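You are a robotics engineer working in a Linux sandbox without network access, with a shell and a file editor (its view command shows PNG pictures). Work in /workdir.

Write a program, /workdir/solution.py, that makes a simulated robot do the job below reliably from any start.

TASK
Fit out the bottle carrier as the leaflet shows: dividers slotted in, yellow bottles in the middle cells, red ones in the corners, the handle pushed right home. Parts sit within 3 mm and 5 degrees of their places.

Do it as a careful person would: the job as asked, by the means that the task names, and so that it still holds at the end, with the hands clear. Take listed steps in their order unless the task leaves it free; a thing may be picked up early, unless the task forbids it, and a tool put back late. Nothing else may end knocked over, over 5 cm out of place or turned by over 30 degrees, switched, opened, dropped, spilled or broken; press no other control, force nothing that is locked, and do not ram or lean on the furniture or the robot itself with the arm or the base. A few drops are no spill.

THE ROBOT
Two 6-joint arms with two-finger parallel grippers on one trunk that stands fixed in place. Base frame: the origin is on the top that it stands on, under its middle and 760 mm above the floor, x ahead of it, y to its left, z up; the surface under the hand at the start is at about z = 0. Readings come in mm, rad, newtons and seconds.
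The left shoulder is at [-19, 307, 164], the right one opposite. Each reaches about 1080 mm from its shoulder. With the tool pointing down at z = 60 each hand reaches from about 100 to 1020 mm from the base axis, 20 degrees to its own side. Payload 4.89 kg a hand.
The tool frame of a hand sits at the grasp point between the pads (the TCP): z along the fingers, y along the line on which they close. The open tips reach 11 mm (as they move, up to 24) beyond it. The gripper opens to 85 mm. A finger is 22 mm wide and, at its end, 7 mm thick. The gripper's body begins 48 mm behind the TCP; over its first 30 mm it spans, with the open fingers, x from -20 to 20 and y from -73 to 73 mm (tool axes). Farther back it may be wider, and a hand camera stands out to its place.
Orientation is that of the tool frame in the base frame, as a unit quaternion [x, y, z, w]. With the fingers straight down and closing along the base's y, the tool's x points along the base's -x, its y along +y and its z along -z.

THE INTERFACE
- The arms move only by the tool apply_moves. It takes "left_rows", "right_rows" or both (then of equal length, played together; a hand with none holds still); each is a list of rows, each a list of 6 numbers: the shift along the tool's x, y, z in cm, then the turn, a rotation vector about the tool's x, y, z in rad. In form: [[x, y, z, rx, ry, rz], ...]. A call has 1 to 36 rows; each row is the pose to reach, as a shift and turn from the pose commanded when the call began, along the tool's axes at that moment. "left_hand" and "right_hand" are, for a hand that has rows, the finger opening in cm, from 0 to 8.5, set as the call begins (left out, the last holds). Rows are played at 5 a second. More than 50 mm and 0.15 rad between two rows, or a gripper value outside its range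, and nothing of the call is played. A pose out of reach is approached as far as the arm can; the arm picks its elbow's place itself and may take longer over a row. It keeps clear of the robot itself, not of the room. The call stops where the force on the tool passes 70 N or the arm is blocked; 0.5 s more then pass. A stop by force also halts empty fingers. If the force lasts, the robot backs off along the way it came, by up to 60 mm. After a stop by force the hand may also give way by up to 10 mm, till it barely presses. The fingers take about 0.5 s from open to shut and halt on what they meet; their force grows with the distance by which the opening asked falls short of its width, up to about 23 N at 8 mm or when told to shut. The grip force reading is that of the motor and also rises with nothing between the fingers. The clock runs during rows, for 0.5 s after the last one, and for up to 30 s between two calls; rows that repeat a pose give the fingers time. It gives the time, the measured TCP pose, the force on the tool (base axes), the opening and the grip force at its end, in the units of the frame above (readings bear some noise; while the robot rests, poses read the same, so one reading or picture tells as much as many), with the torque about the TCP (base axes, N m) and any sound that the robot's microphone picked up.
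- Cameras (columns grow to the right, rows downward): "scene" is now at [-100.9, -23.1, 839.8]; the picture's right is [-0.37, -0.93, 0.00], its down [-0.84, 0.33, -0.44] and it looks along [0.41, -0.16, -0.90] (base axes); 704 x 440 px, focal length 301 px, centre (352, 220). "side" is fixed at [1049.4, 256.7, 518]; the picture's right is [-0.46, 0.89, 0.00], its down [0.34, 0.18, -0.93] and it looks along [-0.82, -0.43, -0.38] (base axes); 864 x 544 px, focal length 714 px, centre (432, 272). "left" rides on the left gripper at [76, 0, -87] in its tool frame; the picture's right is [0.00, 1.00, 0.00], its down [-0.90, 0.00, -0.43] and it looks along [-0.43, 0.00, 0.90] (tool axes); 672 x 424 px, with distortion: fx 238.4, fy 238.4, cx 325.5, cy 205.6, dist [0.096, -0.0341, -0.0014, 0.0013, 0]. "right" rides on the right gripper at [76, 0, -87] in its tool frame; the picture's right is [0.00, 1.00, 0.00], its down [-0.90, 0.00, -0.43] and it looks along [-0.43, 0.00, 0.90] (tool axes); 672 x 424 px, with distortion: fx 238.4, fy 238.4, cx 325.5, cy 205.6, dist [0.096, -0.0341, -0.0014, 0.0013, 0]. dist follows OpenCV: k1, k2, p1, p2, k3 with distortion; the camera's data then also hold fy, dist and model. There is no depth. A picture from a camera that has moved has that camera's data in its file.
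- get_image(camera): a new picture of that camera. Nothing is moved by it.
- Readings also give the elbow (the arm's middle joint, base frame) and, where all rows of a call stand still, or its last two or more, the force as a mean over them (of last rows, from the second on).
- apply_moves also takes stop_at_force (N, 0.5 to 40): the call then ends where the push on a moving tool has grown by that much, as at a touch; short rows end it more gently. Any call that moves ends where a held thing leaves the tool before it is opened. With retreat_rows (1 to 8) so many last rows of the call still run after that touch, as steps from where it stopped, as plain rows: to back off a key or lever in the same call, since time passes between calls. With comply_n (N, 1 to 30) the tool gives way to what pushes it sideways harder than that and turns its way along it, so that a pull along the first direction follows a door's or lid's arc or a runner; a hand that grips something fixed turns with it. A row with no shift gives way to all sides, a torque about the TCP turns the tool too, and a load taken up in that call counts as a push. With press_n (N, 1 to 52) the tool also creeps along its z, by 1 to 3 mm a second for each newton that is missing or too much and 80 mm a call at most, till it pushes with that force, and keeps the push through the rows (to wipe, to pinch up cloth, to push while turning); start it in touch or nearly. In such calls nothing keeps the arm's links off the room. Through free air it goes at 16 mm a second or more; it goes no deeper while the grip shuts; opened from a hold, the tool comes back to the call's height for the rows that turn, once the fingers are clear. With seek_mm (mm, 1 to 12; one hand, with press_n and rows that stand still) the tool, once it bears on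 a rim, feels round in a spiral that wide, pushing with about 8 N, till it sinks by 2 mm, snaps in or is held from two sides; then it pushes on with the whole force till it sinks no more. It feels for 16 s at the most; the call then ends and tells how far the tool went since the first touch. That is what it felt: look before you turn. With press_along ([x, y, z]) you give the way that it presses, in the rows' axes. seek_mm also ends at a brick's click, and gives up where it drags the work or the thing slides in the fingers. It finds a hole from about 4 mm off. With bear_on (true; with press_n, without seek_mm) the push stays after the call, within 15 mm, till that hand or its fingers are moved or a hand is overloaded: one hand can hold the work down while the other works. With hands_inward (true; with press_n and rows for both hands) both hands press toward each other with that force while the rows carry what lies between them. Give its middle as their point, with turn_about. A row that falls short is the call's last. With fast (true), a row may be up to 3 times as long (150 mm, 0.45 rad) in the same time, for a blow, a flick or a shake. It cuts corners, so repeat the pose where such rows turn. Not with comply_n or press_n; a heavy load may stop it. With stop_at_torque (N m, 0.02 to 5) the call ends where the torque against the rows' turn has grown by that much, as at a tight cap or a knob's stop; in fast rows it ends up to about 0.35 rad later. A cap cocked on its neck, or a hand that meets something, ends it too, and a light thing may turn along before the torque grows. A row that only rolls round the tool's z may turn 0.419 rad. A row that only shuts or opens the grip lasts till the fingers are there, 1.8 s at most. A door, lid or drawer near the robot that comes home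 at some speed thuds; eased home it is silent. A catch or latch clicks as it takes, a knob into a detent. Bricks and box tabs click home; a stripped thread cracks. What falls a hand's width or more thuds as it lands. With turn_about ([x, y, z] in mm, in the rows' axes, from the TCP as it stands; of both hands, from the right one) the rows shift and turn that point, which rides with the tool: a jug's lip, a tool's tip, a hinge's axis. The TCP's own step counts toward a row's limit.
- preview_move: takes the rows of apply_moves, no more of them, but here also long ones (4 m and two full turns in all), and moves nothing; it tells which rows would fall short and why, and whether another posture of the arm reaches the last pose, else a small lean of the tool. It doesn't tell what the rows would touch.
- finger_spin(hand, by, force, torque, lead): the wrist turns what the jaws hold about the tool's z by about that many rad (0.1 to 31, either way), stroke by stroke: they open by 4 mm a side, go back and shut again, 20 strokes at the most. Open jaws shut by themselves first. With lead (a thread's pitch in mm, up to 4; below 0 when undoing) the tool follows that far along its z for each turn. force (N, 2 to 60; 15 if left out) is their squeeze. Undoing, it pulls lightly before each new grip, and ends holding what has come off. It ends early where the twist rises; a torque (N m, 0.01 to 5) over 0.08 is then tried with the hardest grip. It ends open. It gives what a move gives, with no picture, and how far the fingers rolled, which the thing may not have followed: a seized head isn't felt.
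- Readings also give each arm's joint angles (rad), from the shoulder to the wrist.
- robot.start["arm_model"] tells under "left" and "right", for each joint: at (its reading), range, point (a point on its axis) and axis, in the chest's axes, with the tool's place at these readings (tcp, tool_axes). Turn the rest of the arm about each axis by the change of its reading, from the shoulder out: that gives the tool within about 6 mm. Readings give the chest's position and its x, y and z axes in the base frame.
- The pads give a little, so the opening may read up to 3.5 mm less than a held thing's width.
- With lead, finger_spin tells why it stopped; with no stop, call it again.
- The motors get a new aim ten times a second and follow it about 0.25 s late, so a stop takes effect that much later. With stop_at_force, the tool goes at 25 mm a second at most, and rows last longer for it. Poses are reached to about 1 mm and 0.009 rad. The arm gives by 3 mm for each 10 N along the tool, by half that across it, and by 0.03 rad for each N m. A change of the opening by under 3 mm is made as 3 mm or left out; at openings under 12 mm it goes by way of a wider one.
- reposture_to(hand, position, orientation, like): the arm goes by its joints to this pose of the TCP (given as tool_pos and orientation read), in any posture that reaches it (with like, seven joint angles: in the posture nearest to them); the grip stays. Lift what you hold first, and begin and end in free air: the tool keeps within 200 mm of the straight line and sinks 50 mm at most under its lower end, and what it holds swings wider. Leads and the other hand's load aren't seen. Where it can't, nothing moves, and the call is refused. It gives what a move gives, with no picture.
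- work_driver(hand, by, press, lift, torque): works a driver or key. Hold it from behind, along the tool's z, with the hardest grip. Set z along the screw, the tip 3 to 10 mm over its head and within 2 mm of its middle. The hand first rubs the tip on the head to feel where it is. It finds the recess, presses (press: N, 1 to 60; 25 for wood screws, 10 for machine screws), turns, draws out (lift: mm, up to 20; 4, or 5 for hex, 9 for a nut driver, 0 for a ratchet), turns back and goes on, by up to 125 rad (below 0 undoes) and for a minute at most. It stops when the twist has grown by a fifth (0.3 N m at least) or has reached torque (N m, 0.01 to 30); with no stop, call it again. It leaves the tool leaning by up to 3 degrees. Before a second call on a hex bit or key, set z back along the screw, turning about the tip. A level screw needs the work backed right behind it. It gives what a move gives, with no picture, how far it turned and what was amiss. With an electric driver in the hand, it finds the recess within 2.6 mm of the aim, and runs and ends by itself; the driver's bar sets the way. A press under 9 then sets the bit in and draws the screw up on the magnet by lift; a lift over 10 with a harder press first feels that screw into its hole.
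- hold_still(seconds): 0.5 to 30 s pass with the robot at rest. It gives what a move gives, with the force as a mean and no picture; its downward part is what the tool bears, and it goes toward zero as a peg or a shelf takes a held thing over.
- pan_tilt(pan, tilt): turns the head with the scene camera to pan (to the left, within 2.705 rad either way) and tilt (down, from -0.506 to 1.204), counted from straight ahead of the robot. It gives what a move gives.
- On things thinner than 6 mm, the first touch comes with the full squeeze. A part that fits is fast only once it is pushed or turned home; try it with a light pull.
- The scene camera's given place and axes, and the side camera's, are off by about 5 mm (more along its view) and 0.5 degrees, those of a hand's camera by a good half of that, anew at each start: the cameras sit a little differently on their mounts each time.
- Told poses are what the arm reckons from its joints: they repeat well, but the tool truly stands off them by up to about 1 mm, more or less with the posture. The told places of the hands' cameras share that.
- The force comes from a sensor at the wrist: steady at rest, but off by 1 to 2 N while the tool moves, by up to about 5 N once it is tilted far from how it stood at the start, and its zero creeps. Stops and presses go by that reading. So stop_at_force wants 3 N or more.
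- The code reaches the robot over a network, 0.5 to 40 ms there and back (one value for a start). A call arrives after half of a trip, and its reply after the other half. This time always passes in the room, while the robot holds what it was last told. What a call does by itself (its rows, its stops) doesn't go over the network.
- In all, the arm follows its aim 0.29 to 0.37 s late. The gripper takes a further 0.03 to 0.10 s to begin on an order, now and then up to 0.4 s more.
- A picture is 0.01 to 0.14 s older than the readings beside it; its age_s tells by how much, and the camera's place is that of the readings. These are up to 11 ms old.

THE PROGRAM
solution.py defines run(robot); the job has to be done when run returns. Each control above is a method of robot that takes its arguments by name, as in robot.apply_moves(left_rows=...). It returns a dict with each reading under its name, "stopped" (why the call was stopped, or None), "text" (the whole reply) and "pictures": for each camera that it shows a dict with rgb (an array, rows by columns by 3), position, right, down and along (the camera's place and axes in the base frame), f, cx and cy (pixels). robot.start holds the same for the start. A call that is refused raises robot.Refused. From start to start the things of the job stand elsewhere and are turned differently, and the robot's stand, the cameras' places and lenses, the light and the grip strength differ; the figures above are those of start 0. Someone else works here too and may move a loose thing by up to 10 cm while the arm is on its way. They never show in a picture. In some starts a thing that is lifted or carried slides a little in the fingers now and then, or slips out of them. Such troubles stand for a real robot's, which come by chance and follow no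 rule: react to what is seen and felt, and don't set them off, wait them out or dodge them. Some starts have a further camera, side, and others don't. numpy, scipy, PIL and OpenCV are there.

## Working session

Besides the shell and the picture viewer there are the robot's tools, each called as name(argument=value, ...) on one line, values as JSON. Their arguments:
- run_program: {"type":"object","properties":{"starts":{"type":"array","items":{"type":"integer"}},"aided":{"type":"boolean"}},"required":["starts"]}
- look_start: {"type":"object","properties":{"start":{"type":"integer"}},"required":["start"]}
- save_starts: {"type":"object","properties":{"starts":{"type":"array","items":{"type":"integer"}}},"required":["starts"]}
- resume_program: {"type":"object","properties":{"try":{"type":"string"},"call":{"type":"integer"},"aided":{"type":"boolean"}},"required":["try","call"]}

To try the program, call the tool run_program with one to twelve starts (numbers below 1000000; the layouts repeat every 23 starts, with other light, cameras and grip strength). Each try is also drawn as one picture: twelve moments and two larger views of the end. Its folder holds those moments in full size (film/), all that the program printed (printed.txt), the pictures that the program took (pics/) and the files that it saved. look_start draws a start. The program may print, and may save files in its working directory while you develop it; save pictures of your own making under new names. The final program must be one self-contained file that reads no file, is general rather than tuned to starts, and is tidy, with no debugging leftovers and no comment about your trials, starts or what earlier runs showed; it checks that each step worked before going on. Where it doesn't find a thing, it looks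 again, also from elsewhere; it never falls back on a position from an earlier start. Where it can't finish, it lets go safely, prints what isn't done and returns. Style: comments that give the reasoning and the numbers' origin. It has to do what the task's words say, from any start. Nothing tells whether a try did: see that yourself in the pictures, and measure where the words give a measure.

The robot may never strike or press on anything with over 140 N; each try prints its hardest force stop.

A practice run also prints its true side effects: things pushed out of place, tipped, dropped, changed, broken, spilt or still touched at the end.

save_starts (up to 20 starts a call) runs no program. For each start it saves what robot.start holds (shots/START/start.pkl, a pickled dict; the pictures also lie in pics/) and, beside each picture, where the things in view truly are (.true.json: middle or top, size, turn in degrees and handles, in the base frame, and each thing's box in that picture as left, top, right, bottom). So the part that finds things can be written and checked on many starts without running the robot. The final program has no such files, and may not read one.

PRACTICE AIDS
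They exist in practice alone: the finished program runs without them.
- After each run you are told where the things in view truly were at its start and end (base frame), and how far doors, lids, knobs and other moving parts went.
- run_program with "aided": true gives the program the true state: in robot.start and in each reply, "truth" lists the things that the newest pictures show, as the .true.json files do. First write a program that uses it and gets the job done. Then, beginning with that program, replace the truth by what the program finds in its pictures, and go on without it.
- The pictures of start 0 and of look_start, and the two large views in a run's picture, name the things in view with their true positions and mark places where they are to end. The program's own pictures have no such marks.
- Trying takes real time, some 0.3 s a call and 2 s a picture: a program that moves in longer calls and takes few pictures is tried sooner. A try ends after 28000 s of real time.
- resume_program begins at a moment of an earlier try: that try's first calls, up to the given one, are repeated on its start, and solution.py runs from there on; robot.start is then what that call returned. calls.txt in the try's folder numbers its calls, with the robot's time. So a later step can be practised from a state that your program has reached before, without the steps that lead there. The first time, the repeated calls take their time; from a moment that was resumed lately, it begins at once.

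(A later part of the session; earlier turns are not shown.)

```bash
cd /workdir; cat src/a_geometry.py src/b_parts.py src/c_arm.py src/d_motion.py
```

```text
from collections import namedtuple
from functools import cached_property, lru_cache, partial
from itertools import combinations_with_replacement, islice

import cv2
import numpy as np
from scipy.spatial import ConvexHull
from scipy.spatial.distance import cdist
from scipy.spatial.transform import Rotation

# ------------------------------------------------------------------ poses
# A pose is a 4 x 4 matrix in mm; angles are in degrees unless they are rotation vectors.

X, Y, Z = np.eye(3)


def unit(v):
    v = np.asarray(v, float)
    return v / np.maximum(np.linalg.norm(v, axis=-1, keepdims=True), 1e-12)


def cross(a, b):
    return np.array([a[1] * b[2] - a[2] * b[1], a[2] * b[0] - a[0] * b[2], a[0] * b[1] - a[1] * b[0]])


def pose(position=(0, 0, 0), axes=np.eye(3)):
    T = np.eye(4)
    T[:3, :3], T[:3, 3] = axes, position
    return T


def shift(x=0.0, y=0.0, z=0.0):
    return pose((x, y, z))


def rotation(vector):
    return cv2.Rodrigues(np.array(vector, float))[0]


def rotation_vector(R):
    return Rotation.from_matrix(R[:3, :3]).as_rotvec()


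def turn(axis, degrees):
    return pose(axes=rotation(unit(axis) * np.radians(degrees)))


def inverse(T):
    # Not by transposing: that would triple the rounding error each time that a pose is refitted about its own axes.
    return np.linalg.inv(T)


def place(T, points):
    return np.asarray(points, float) @ T[:3, :3].T + T[:3, 3]


def heading(v):
    return np.degrees(np.arctan2(v[1], v[0]))


def angle_between(a, b):
    return np.degrees(np.arccos(np.clip(unit(a) @ unit(b), -1, 1)))


def gap(A, B):
    """How far apart two poses are: (mm, degrees)."""
    return np.linalg.norm(A[:3, 3] - B[:3, 3]), np.degrees(np.linalg.norm(rotation_vector(A[:3, :3].T @ B[:3, :3])))


def close(A, B, limits):
    return np.all(np.less(gap(A, B), limits))


def hand_down(position, yaw=0.0, lean=0.0, roll=0.0):
    """Fingers down. At yaw 0 they close along y and the camera is on the -x side; lean > 0 lifts the camera."""
    return pose(position) @ turn(Z, yaw) @ turn(Y, 180 + lean) @ turn(X, roll)


# ------------------------------------------------------------------ shapes


class Solid:
    """A convex body, as its face planes (n . p + d <= 0 inside) and its corners."""

    def __init__(self, corners):
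        hull = ConvexHull(corners)
        self.corners = np.asarray(corners, float)[hull.vertices]
        self.planes = np.unique(hull.equations.round(6) + 0.0, axis=0)
        # Planes that only touch its edges and corners make distances nearly exact there, too.
        normals = self.planes[:, :3]
        if len(normals) <= 10:
            sums = np.array([sum(some) for count in (2, 3) for some in combinations_with_replacement(normals, count)])
            normals = np.unique(unit(sums[np.linalg.norm(sums, axis=1) > 0.1]).round(6) + 0.0, axis=0)
        self.bounds = np.c_[normals, -(normals @ self.corners.T).max(1)]
        self.middle = (self.corners.min(0) + self.corners.max(0)) / 2
        self.radius = np.linalg.norm(self.corners - self.middle, axis=1).max()

    def distance(self, points):
        """Never more than the true distance; below zero inside."""
        return (points @ self.bounds[:, :3].T + self.bounds[:, 3]).max(-1)

    def hides(self, eye, points, skin):
        """Which points lie behind this body, grown by skin, as seen from the eye."""
        rays = points - eye
        start = self.planes[:, :3] @ eye + self.planes[:, 3] - skin
        rate = rays @ self.planes[:, :3].T
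        rate[np.abs(rate) < 1e-9] = 1e-9
        crossing = -start / rate
        enter = np.where(rate < 0, crossing, 0).max(1)
        leave = np.where(rate > 0, crossing, 1).min(1)
        return np.maximum(enter, 0) < np.minimum(leave, 1)


def box(xs, ys, zs):
    return Solid([(x, y, z) for x in xs for y in ys for z in zs])


def lathe(profile, sides=12):
    """A convex body of revolution about z from (radius, z) pairs; its flats touch the true surface."""
    a = np.arange(sides) * 2 * np.pi / sides
    return Solid([(r / np.cos(np.pi / sides) * c, r / np.cos(np.pi / sides) * s, z)
                  for r, z in profile for c, s in zip(np.cos(a), np.sin(a))])
# ------------------------------------------------------------------ the parts
# All sizes were measured on the parts themselves. Each part's origin is the middle of its foot, its x runs
# along its length. The handle's origin is its tip, and its z runs towards the knob.

FLOOR = 8.0             # top of the carrier's bottom
WALL_TOP = 82.0
END_INNER, END_OUTER, END_TOP = 96.0, 106.0, 220.0
HALF_INNER, HALF_OUTER = 63.0, 71.0
END_SHAPE = [(71, 0), (71, 82), (22, 179.5), (22, 212), (14, 220)]  # an end board's half width over its height
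HOLE_HEIGHT = 199.0
CELL = 66.0             # 60 mm cell + 6 mm divider
SHEET, CHAMFER = 6.0, 2.0
SLOT_WIDTH, SLOT_DEPTH = 7.0, 38.0
SHEET_SIZE = {"long": (191.0, 75.0), "short": (125.0, 92.0)}
SLOTS = {"long": (-CELL / 2, CELL / 2), "short": (0.0,)}
BOTTLE_RADIUS, BOTTLE_HEIGHT, CAP_RADIUS, CAP_FOOT, LIQUID_TOP = 28.0, 165.0, 15.4, 150.0, 108.0
ROD_RADIUS, ROD_LENGTH, KNOB_RADIUS, HANDLE_LENGTH = 8.0, 224.0, 13.0, 242.0
BOARD_TOP = 14.0        # the two boards on which the parts are laid out
CLIP_TOP = 38.0         # of the clips in which the dividers stand
CRADLE = 31.0           # height of the handle's axis on its board

# Turned shapes as (radius, z) from bottom to top. Above its filling the bottle's glass hardly shows.
FILLING = [(25, 0), (BOTTLE_RADIUS, 3), (BOTTLE_RADIUS, 86), (24, 97), (19.4, LIQUID_TOP)]
CAP = [(CAP_RADIUS, CAP_FOOT), (CAP_RADIUS, BOTTLE_HEIGHT)]
ROD = [(ROD_RADIUS - 3, 0), (ROD_RADIUS, 3), (ROD_RADIUS, ROD_LENGTH)]
KNOB = [(KNOB_RADIUS, ROD_LENGTH), (KNOB_RADIUS, HANDLE_LENGTH - 4), (KNOB_RADIUS - 4, HANDLE_LENGTH)]
TURNED = {"bottle": (FILLING, CAP), "handle": (ROD, KNOB)}
# Seen from its side, as when it lies, none of the glass shows: the outline is that of the filling alone.
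BARE_FILLING = [(25.8, 4), (26.8, 10), (26.8, 85), *FILLING[3:]]


def carrier_solids():
    solids = [box((-END_INNER, END_INNER), (-HALF_INNER, HALF_INNER), (0, FLOOR))]
    for s in (-1, 1):
        xs = (s * END_INNER, s * END_OUTER)
        solids.append(box((-END_INNER, END_INNER), (s * HALF_INNER, s * HALF_OUTER), (0, WALL_TOP)))
        solids.append(Solid([(x, t * y, z) for x in xs for t in (-1, 1) for y, z in END_SHAPE[:3]]))
        solids.append(Solid([(x, t * y, z) for x in xs for t in (-1, 1) for y, z in END_SHAPE[2:]]))
    return solids


def leaves(kind):
    """A divider's stretches between its slots, each as the (x, z) of its eight corners, anticlockwise from the foot."""
    length, height = SHEET_SIZE[kind]
    cuts = [-length / 2, *(slot + s * SLOT_WIDTH / 2 for slot in SLOTS[kind] for s in (-1, 1)), length / 2]
    return [[(a + CHAMFER, 0), (b - CHAMFER, 0), (b, CHAMFER), (b, height - CHAMFER), (b - CHAMFER, height),
             (a + CHAMFER, height), (a, height - CHAMFER), (a, CHAMFER)] for a, b in zip(cuts[::2], cuts[1::2])]


def sheet_solids(kind):
    height = SHEET_SIZE[kind][1]
    web = (0, height - SLOT_DEPTH) if kind == "long" else (SLOT_DEPTH, height - CHAMFER)
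    return [*(Solid([(x, s * SHEET / 2, z) for x, z in leaf for s in (-1, 1)]) for leaf in leaves(kind)),
            box((SLOTS[kind][0] - SLOT_WIDTH, SLOTS[kind][-1] + SLOT_WIDTH), (-SHEET / 2, SHEET / 2), web)]


SOLIDS = {
    "carrier": carrier_solids(),
    "long": sheet_solids("long"),
    "short": sheet_solids("short"),
    "bottle": [lathe([(28, 0), (28, 90), (24, 108), (14, 136)]), lathe([(16, 136), (16, BOTTLE_HEIGHT)])],
    "handle": [lathe(ROD), lathe(KNOB)],
    # The trunk's foot and the head's mast. Then bounds for what is not measured: the wall on the left, and at the
    # table's far side the leaflet, which leans back on its easel, and the tableware.
    "fixtures": [box((-130, 80), (-60, 60), (0, 115)),
                 Solid([(x + dx, dy, z) for x, z in ((0, 100), (-110, 900)) for dx in (-25, 25) for dy in (-25, 25)]),
                 box((-800, 1200), (620, 900), (0, 1300)),
                 Solid([(x, y, z) for x, z in ((490, 70), (585, 270), (700, 270), (700, 70)) for y in (-900, -150)]),
                 box((525, 700), (45, 620), (0, 95)), box((555, 700), (170, 620), (0, 215))],
}
# What blocks the view: the same bodies, but of turned parts only a core that leaves their own outline free.
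OPAQUE = SOLIDS | {kind: [lathe([(0.92 * r, z) for r, z in shape]) for shape in shapes] for kind, shapes in TURNED.items()}
OPAQUE["fixtures"] = SOLIDS["fixtures"][:1]     # not the mast, as the head's camera sits on its top


class Thing:
    """Something that has been located."""

    def __init__(self, kind, where, colour=None):
        self.kind, self.pose, self.colour = kind, where, colour


def middle(thing):
    corners = np.vstack([solid.corners for solid in SOLIDS[thing.kind]])
    return place(thing.pose, (corners.min(0) + corners.max(0)) / 2)


def upright(thing):
    return angle_between(thing.pose[:3, 2], Z) < 10


def on_end(thing):
    return thing.kind in SHEET_SIZE and abs(thing.pose[2, 0]) > 0.9
# ------------------------------------------------------------------ the arms

HANDS = ("left", "right")
SIDE = {"left": 1, "right": -1}
OTHER = {"left": "right", "right": "left"}


def beads(a, b, radius, spacing):
    """Balls (x, y, z, radius) in a row from a to b."""
    n = max(2, int(np.ceil(np.linalg.norm(np.subtract(b, a)) / spacing)) + 1)
    return np.c_[np.linspace(a, b, n), np.full(n, radius)]


def place_balls(T, balls):
    return np.c_[place(T, balls[:, :3]), balls[:, 3]]


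def lowest(balls):
    return (balls[:, 2] - balls[:, 3]).min()


def tip_reach(opening):
    """How far the finger tips reach beyond the TCP: 24 mm shut, 11 mm open."""
    return 24 - 13 * (opening / 85) ** 2.5


def finger_balls(opening):
    """The two finger tips: 22 mm wide, 7 mm thick at the end and 14 mm thick from 6 mm further up."""
    tip, w = tip_reach(opening), opening / 2
    rows = [beads((x, s * (w + 3.5), tip - 3), (x, s * (w + 3.5), tip - 35), 3.5, 6) for s in (-1, 1) for x in (-7.5, 0, 7.5)]
    rows += [beads((0, s * (w + 8), tip - 12), (0, s * (w + 8), tip - 40), 7, 7) for s in (-1, 1)]
    return np.vstack(rows)


def hand_balls(opening):
    """The gripper behind its finger tips, with the camera on +x and the plug housing on -x."""
    tip, w = tip_reach(opening), opening / 2
    knuckle = np.array([0, 57 + 9 * (opening / 85) ** 0.7, -66 - 22 * opening / 85])
    rows = []
    for s in (-1, 1):
        mirror = np.array([1, s, 1])
        for x in (-7, 7):
            rows.append(beads(mirror * (x, w + 8, tip - 46), mirror * (x, w + 24, tip - 51), 8, 8))
            rows.append(beads(mirror * (1.5 * x, w + 12, tip - 52), mirror * (1.5 * x, 16, -76), 10, 10))
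            rows.append(beads(mirror * (x, w + 26, tip - 52), mirror * knuckle + (x, 0, 0), 8, 9))
            rows.append(beads(mirror * (1.8 * x, 4, -62), mirror * (1.8 * x, 14, -62), 9, 10))
        rows.append(beads(mirror * knuckle, mirror * (0, 30, -90), 10, 10))
        rows.append(beads(mirror * (0, 8, -68), mirror * (0, 26, -92), 19, 12))
        rows.append(beads((-46, 6 * s, -95), (-46, 6 * s, -115), 14, 10))
        rows.append(beads((76, 5 * s, -100), (87, 5 * s, -104), 17, 10))
        rows.append(beads((20, 20 * s, -118), (-20, 20 * s, -118), 15, 13))
    rows += [beads((35, 0, -124), (72, 0, -108), 9, 10), beads((0, 0, -135), (0, 0, -200), 39, 16)]
    return np.vstack(rows)


@lru_cache(maxsize=None)
def gripper_balls(opening):
    return np.vstack([finger_balls(opening), hand_balls(opening)])


def sheet_balls(size):
    return np.vstack([beads((3 - size[0] / 2, 0, z), (size[0] / 2 - 3, 0, z), 3, 9) for z in np.linspace(3, size[1] - 3, 4)])


PART_BALLS = {
    "long": sheet_balls(SHEET_SIZE["long"]),
    "short": sheet_balls(SHEET_SIZE["short"]),
    "bottle": np.vstack([beads((0, 0, 28), (0, 0, 88), 28, 12), beads((0, 0, 120), (0, 0, 150), 16, 10),
                         [(21 * np.cos(a), 21 * np.sin(a), 7, 7) for a in np.arange(12) * np.pi / 6]]),
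    "handle": np.vstack([beads((0, 0, 8), (0, 0, ROD_LENGTH), ROD_RADIUS, 10), [(0, 0, 231, KNOB_RADIUS)]]),
}


class Arm:
    """Kinematics of one arm in its usual posture (elbow up, wrist ahead), sized from robot.start["arm_model"]."""

    def __init__(self, hand, model, chest):
        self.side = SIDE[hand]
        points, axes = np.array(model["point"]), np.array(model["axis"])
        self.base = points[0] + chest
        self.range = np.delete(np.array(model["range"]), 2, axis=0)
        across = unit(axes[1])
        self.upper = np.linalg.norm(np.cross(points[3] - points[1], across))
        self.fore = np.linalg.norm(np.cross(points[4] - points[3], across))
        self.shoulder_out, self.fore_out, self.wrist_out = (abs((points[k] - points[0]) @ across) for k in (1, 4, 5))
        self.wrist = abs((points[6] - points[5]) @ axes[5])
        self.hand = abs((np.array(model["tcp"]) - points[5]) @ axes[6])

    def frame(self, pan):
        """The arm's forward direction and the direction in which its shoulder stands out."""
        h = -self.side * pan
        return np.array([np.cos(h), np.sin(h), 0]), self.side * np.array([np.sin(h), -np.cos(h), 0])

    def joints(self, T, spare=0.4):
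        """The six joint angles for this tool pose, or None where it is out of reach or near a joint's end.

        spare scales the margins: plans ask for all of them, so that small corrections later stay within reach."""
        along = T[:3, 2]
        centre = T[:3, 3] - self.hand * along - self.base
        reach = np.hypot(*centre[:2])
        if reach < self.wrist_out + 25 * spare:
            return None
        pan = -self.side * np.arctan2(centre[1], centre[0]) - np.arcsin(self.wrist_out / reach)
        ahead, out = self.frame(pan)
        if abs(along @ out) > 1 - 0.07 * spare:     # up to 20 degrees from the wrist's singular posture
            return None
        link = unit(-self.side * cross(along, out))
        forward, up = (centre - self.wrist * link) @ ahead, centre[2] - self.wrist * link[2]
        cosine = (forward ** 2 + up ** 2 - self.upper ** 2 - self.fore ** 2) / (2 * self.upper * self.fore)
        if abs(cosine) > 1 - 0.05 * spare:          # up to 18 degrees from a straight or folded elbow
            return None
        elbow = np.arccos(cosine)
        lift = np.arctan2(forward, up) - np.arctan2(self.fore * np.sin(elbow), self.upper + self.fore * cosine)
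        pitch = lift + elbow - np.arctan2(link @ ahead, link[2]) + np.pi / 2
        roll = -self.side * np.arctan2(T[:3, 1] @ link, -T[:3, 0] @ link)
        q = np.array([pan, lift, elbow, pitch, np.arccos(along @ out), roll])
        return q if np.all((q > self.range[:, 0] + 0.08 * spare) & (q < self.range[:, 1] - 0.08 * spare)) else None

    def reaches(self, poses, spare):
        return all(self.joints(T, spare) is not None for T in poses)

    def skeleton(self, q):
        """The direction in which the shoulder stands out, the elbow, the forearm's end and the wrist link's direction."""
        ahead, out = self.frame(q[0])
        elbow = self.base + self.upper * (np.sin(q[1]) * ahead + np.cos(q[1]) * Z)
        end = elbow + self.fore * (np.sin(q[1] + q[2]) * ahead + np.cos(q[1] + q[2]) * Z)
        slope = q[1] + q[2] - q[3] + np.pi / 2
        return out, elbow, end, np.sin(slope) * ahead + np.cos(slope) * Z

    def tool(self, q):
        out, _, end, link = self.skeleton(q)
        along = np.cos(q[4]) * out - self.side * np.sin(q[4]) * cross(out, link)
        y = -self.side * np.sin(q[5]) * link - np.cos(q[5]) * cross(along, link)
        return pose(end + self.wrist_out * out + self.wrist * link + self.hand * along, np.array([cross(y, along), y, along]).T)

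    def links(self, q):
        """Balls that cover the arm (radii of a UR5e's housings): foot to elbow, and forearm to wrist."""
        out, elbow, end, link = self.skeleton(q)
        wrist = end + self.wrist_out * out
        inner = [beads(self.base * (1, 1, 0) + 60 * Z, self.base + 15 * Z, 64, 40),
                 beads(self.base, self.base + (self.shoulder_out + 20) * out, 62, 25),
                 beads(self.base + self.shoulder_out * out, elbow + self.shoulder_out * out, 52, 40),
                 beads(elbow + 15 * out, elbow + (self.shoulder_out + 10) * out, 60, 40)]
        outer = [beads(elbow + self.fore_out * out, end + self.fore_out * out, 42, 35),
                 beads(end - 15 * out, wrist, 43, 30), beads(wrist - 15 * link, wrist + self.wrist * link, 43, 30)]
        return np.vstack(inner), np.vstack(outer)


def clearance(balls, things, beyond=60.0):
    """The least distance from the balls to the things; beyond where all are farther."""
    least = beyond
    for thing in things:
        local = (balls[:, :3] - thing.pose[:3, 3]) @ thing.pose[:3, :3]
        for solid in SOLIDS[thing.kind]:
            near = np.linalg.norm(local - solid.middle, axis=1) - balls[:, 3] - solid.radius < least
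            if near.any():
                least = min(least, (solid.distance(local[near]) - balls[near, 3]).min())
    return least


def ball_gap(a, b):
    return (cdist(a[:, :3], b[:, :3]) - a[:, None, 3] - b[None, :, 3]).min()
# ------------------------------------------------------------------ moving

# A parked hand is high up and points ahead, which keeps its whole arm out of the other one's way.
PARK = {hand: hand_down((400, 286 * SIDE[hand], 730), 0, -60) for hand in HANDS}
ARM_GAP = 55.0          # the controller halts when the model's balls of the two arms are 36 mm apart
SELF_GAP = 25.0
HEIGHTS = (300, 350, 410, 480, 560)     # of the tool, for ways over things


class Stuck(Exception):
    """The job cannot go on from here."""


def raised(T, z):
    return pose((T[0, 3], T[1, 3], z), T[:3, :3])


def between(A, B, share):
    turned = rotation(share * rotation_vector(A[:3, :3].T @ B[:3, :3]))
    return pose(A[:3, 3] + share * (B[:3, 3] - A[:3, 3]), A[:3, :3] @ turned)


def straight(A, B, count):
    return [between(A, B, share) for share in np.linspace(0, 1, count)]


def distinct(poses):
    return [poses[0], *(B for A, B in zip(poses, poses[1:]) if max(gap(A, B)) > 0.01)]


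def level_swing(arm, A, B):
    """A straight way from A to B (a function of the share covered) that turns about the vertical, so that a load stays
    upright. It turns whichever way the wrist's range allows. None if neither does."""
    least = (heading(B[:3, 1]) - heading(A[:3, 1]) + 180) % 360 - 180
    for yaw in (least, least - np.copysign(360, least)):
        def at(share):
            axes = (turn(Z, share * yaw) @ between(A, turn(Z, -yaw) @ B, share))[:3, :3]
            return pose(A[:3, 3] + share * (B - A)[:3, 3], axes)

        joints = [arm.joints(at(share)) for share in np.linspace(0, 1, 25)]
        if all(q is not None for q in joints) and np.abs(np.diff(joints, axis=0)).max() < 1:
            return at
    return None


def glide(arm, A, B, step=45.0, twist=7.5, loaded=False):
    """Poses from A to B, at most step mm and twist degrees apart, that start and end gently. None if out of reach.

    A short way is straight. A long one with an empty hand is even in the joints, which keeps it within their ranges."""
    qa, qb = arm.joints(A), arm.joints(B, spare=0.7)
    if qa is None or qb is None:
        return None
    if gap(A, B)[1] < 35 and np.linalg.norm((B - A)[:2, 3]) < 180 and abs(qb[5] - qa[5]) < 2:
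        at, shares = partial(between, A, B), np.linspace(0, 1, 2)
    else:
        at, shares = level_swing(arm, A, B) if loaded else lambda share: arm.tool(qa + share * (qb - qa)), np.linspace(0, 1, 25)
    if at is None:
        return None
    coarse = [at(share) for share in shares]
    effort = np.cumsum([0] + [np.max(np.divide(gap(P, Q), (step, twist))) + 1e-6 for P, Q in zip(coarse, coarse[1:])])
    count = int(np.ceil(effort[-1])) + 2
    speed = np.minimum(3, np.minimum(np.arange(count) + 1, count - np.arange(count)))
    return [at(share) for share in np.interp(np.cumsum(speed) / speed.sum() * effort[-1], effort, shares)]


def empty_ways(start, goal):
    """Ways for an empty hand, the lowest first. Near its own foot an arm has little room, so some bend outwards."""
    ways = [[start, goal]]
    for z in (max(start[2, 3], goal[2, 3]), *HEIGHTS):
        up, over = raised(start, max(z, start[2, 3])), raised(goal, max(z, goal[2, 3]))
        outside = hand_down((420, (start[1, 3] + goal[1, 3]) / 2, max(up[2, 3], over[2, 3])))
        ways += [[start, up, over, goal], [start, up, outside, over, goal]]
    return ways


def loaded_ways(start, goal, balls, things):
    """Ways for a hand with a part (its balls in the tool's frame): low, and over the free table before the carrier
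    rather than over other things, so that a part that slips does no harm and can be taken again."""

    def exposure(way):
        """The way's length, with each mm counted up to 21 times where the part is over a thing or within 20 mm of it."""
        total = 0
        for A, B in zip(way, way[1:]):
            shadows = np.linspace(place(A, balls[:, :3]), place(B, balls[:, :3]), 16) * (1, 1, 0) + 30 * Z
            distances = [solid.distance(place(inverse(thing.pose), shadows)) for thing in things for solid in SOLIDS[thing.kind]]
            room = (np.min(distances, axis=0) - balls[:, 3]).min(1)
            total += np.linalg.norm((B - A)[:2, 3]) * np.mean(1 + np.clip(20 - room, 0, 20))
        return total

    # Beyond x = 430 the hand would come too near to the far side of the table.
    lanes = [[start, pose((x, start[1, 3] + aside, 0), start[:3, :3]), pose((x, goal[1, 3], 0), goal[:3, :3]), goal]
             for x in (min(goal[0, 3], 430), 400, 430) for aside in range(-120, 121, 30)]
    lanes = sorted([[start, goal], *lanes], key=exposure)[:3] + [[start, goal]]
    return [[start, *(raised(T, z) for T in lane), goal]
            for lane in lanes for z in sorted((start[2, 3], goal[2, 3], *HEIGHTS)) if z >= start[2, 3]]


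class Body:
    """The two arms. Long moves are checked against the things that are known before they are played."""

    def __init__(self, robot):
        self.robot, self.now = robot, robot.start
        self.arms = {hand: Arm(hand, self.now["arm_model"][hand], np.array(self.now["chest position"])) for hand in HANDS}
        self.aim = {hand: self.tool(hand) for hand in HANDS}    # the commanded pose, from which rows count
        self.things = []                                        # all that has been located
        self.shunned = []                                       # tool poses short of which the fingers met something
        self.load = {hand: None for hand in HANDS}              # (thing, the tool's pose in the thing's frame)
        self.parked = {hand: np.vstack([*arm.links(arm.joints(PARK[hand])), place_balls(PARK[hand], gripper_balls(85))])
                       for hand, arm in self.arms.items()}

    def tool(self, hand):
        return pose(self.now[hand + "_tool_pos"], Rotation.from_quat(self.now[hand + "_orientation"]).as_matrix())

    def width(self, hand):
        return self.now[hand + "_width"]

    def joints(self, hand):
        return np.delete(self.now[hand + "_joint angles"], 2)   # the third entry is a dummy

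    def balls(self, hand):
        """The whole arm as it stands."""
        return np.vstack([*self.arms[hand].links(self.joints(hand)), place_balls(self.tool(hand), gripper_balls(self.width(hand)))])

    def room(self, hand, poses, opening, load=None, but=(), ground=0.0, need=-np.inf, other=None):
        """The least clearance of the arm, its hand and its load over these tool poses; gives up below need.

        The other arm counts as parked, unless its balls are given."""
        things = [thing for thing in self.things if thing not in but and not (load and thing is load[0])]
        other = self.parked[OTHER[hand]] if other is None else other
        own = gripper_balls(opening)
        if load:
            own = np.vstack([own, place_balls(inverse(load[1]), PART_BALLS[load[0].kind])])
        least = 40.0
        for T in poses:
            q = self.arms[hand].joints(T)
            if q is None:
                return -np.inf
            inner, outer = self.arms[hand].links(q)
            front = np.vstack([outer, place_balls(T, own)])
            least = min(clearance(np.vstack([inner, front]), things, least), lowest(front) - ground + 1,
                        ball_gap(inner, front[len(outer):]) - SELF_GAP, ball_gap(other, np.vstack([inner, front])) - ARM_GAP)
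            if least < need:
                break
        return least

    def play(self, hand, poses, opening=None, touch=None):
        """One call. Returns None if the hand got there, else "touched", "lost" or "short"."""
        back = inverse(self.aim[hand])
        call = {hand + "_rows": [[*map(float, (back @ T)[:3, 3] / 10), *map(float, rotation_vector(back @ T))] for T in poses]}
        if opening is not None:
            call[hand + "_hand"] = float(opening) / 10
        if touch:
            call["stop_at_force"] = touch
        self.now = self.robot.apply_moves(**call)
        stopped, off = self.now["stopped"], gap(self.tool(hand), poses[-1])
        if stopped or off[0] > 8 or off[1] > 3:
            self.aim[hand] = self.tool(hand)
            return "short" if not stopped else "lost" if "left the tool" in stopped else "touched"
        # Rows count from the controller's own aim, which is not told; leaning on the reading keeps ours from drifting.
        self.aim[hand] = between(poses[-1], self.tool(hand), 0.3)
        return None

    def follow(self, hand, legs, opening=None, touch=None):
        """Play lists of poses, as many to a call as fit. The last row is repeated, as the arm lags by a third of a second."""
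        calls = [[]]
        for leg in legs:
            for piece in np.array_split(np.array(leg), len(leg) // 36 + 1):
                if len(calls[-1]) + len(piece) > 35:
                    calls.append([])
                calls[-1] += list(piece)
        for poses in calls:
            trouble = self.play(hand, poses + poses[-1:], opening, touch)
            if trouble:
                return trouble
        return None

    def legs(self, hand, start, goals, load, step=45.0, twist=7.5):
        legs = [glide(self.arms[hand], A, B, step, twist, bool(load)) for A, B in zip([start, *goals], goals)]
        return None if any(leg is None for leg in legs) else legs

    def go(self, hand, *goals, step=45.0, twist=7.5, opening=None, touch=None):
        """Straight from pose to pose, unchecked: for short moves whose room was checked when they were chosen."""
        legs = self.legs(hand, self.aim[hand], goals, self.load[hand], step, twist)
        return "short" if legs is None else self.follow(hand, legs, opening, touch)

    def grip(self, hand, opening):
        """Four rows and the half second after them cover the fingers' travel and their latest start."""
        return self.play(hand, [self.aim[hand]] * 4, opening)

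    def route(self, hand, start, goal, opening, load, other):
        """Legs of the first way to the goal that keeps 15 mm clear (or as much as its ends do), else of the clearest."""
        room = partial(self.room, hand, opening=opening, load=load, ground=CLIP_TOP, other=other)
        wanted = min(15.0, room([start, goal]) - 1)
        if load:
            balls = place_balls(inverse(load[1]), PART_BALLS[load[0].kind][::4])
            ways = loaded_ways(start, goal, balls, [thing for thing in self.things if thing is not load[0]])
        else:
            ways = empty_ways(start, goal)
        best, most = None, min(5.0, wanted - 2)
        for way in ways:
            legs = self.legs(hand, start, distinct(way)[1:] or [goal], load, 30 if load else 45)
            least = -np.inf if legs is None else room(sum(legs, []), need=most)
            if least > most:
                best, most = legs, least
                if least >= wanted:
                    break
        return best

    def travel(self, hand, goal, opening=None, touch=None):
        """Go to the goal round everything that is known, after sending the other arm away. Returns as play does."""
        if goal is not PARK[hand]:
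            self.park(OTHER[hand])
        legs = self.route(hand, self.aim[hand], goal, max(self.width(hand), opening or 0), self.load[hand], self.balls(OTHER[hand]))
        return "short" if legs is None else self.follow(hand, legs, opening, touch)

    def usual(self, hand):
        """Whether the arm is in the posture that Arm reckons with. It may start with its shoulder or its wrist flipped."""
        q = self.arms[hand].joints(self.tool(hand))
        return q is not None and np.abs(q - self.joints(hand)).max() < 0.2

    def park(self, hand):
        if self.usual(hand):
            arrived = gap(self.tool(hand), PARK[hand])[0] < 20 or not self.travel(hand, PARK[hand])
        else:
            arrived = any(self.reposture(hand, pieces) for pieces in (7, 5, 3, 1))
        if not arrived:
            raise Stuck(f"the {hand} arm could not get out of the way")

    def reposture(self, hand, pieces):
        """Park an arm by turning its joints evenly, which lifts all of it away from the table.

        In one piece the tool would swing wider than the controller allows."""
        arm = self.arms[hand]
        for q in np.linspace(self.joints(hand), arm.joints(PARK[hand]), pieces + 1)[1:]:
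            T = arm.tool(q)
            try:
                self.now = self.robot.reposture_to(hand=hand, position=T[:3, 3].tolist(), like=np.insert(q, 2, 0).tolist(),
                                                   orientation=Rotation.from_matrix(T[:3, :3]).as_quat().tolist())
            except self.robot.Refused:
                return False
            self.aim[hand] = self.tool(hand)
        return self.usual(hand)
```

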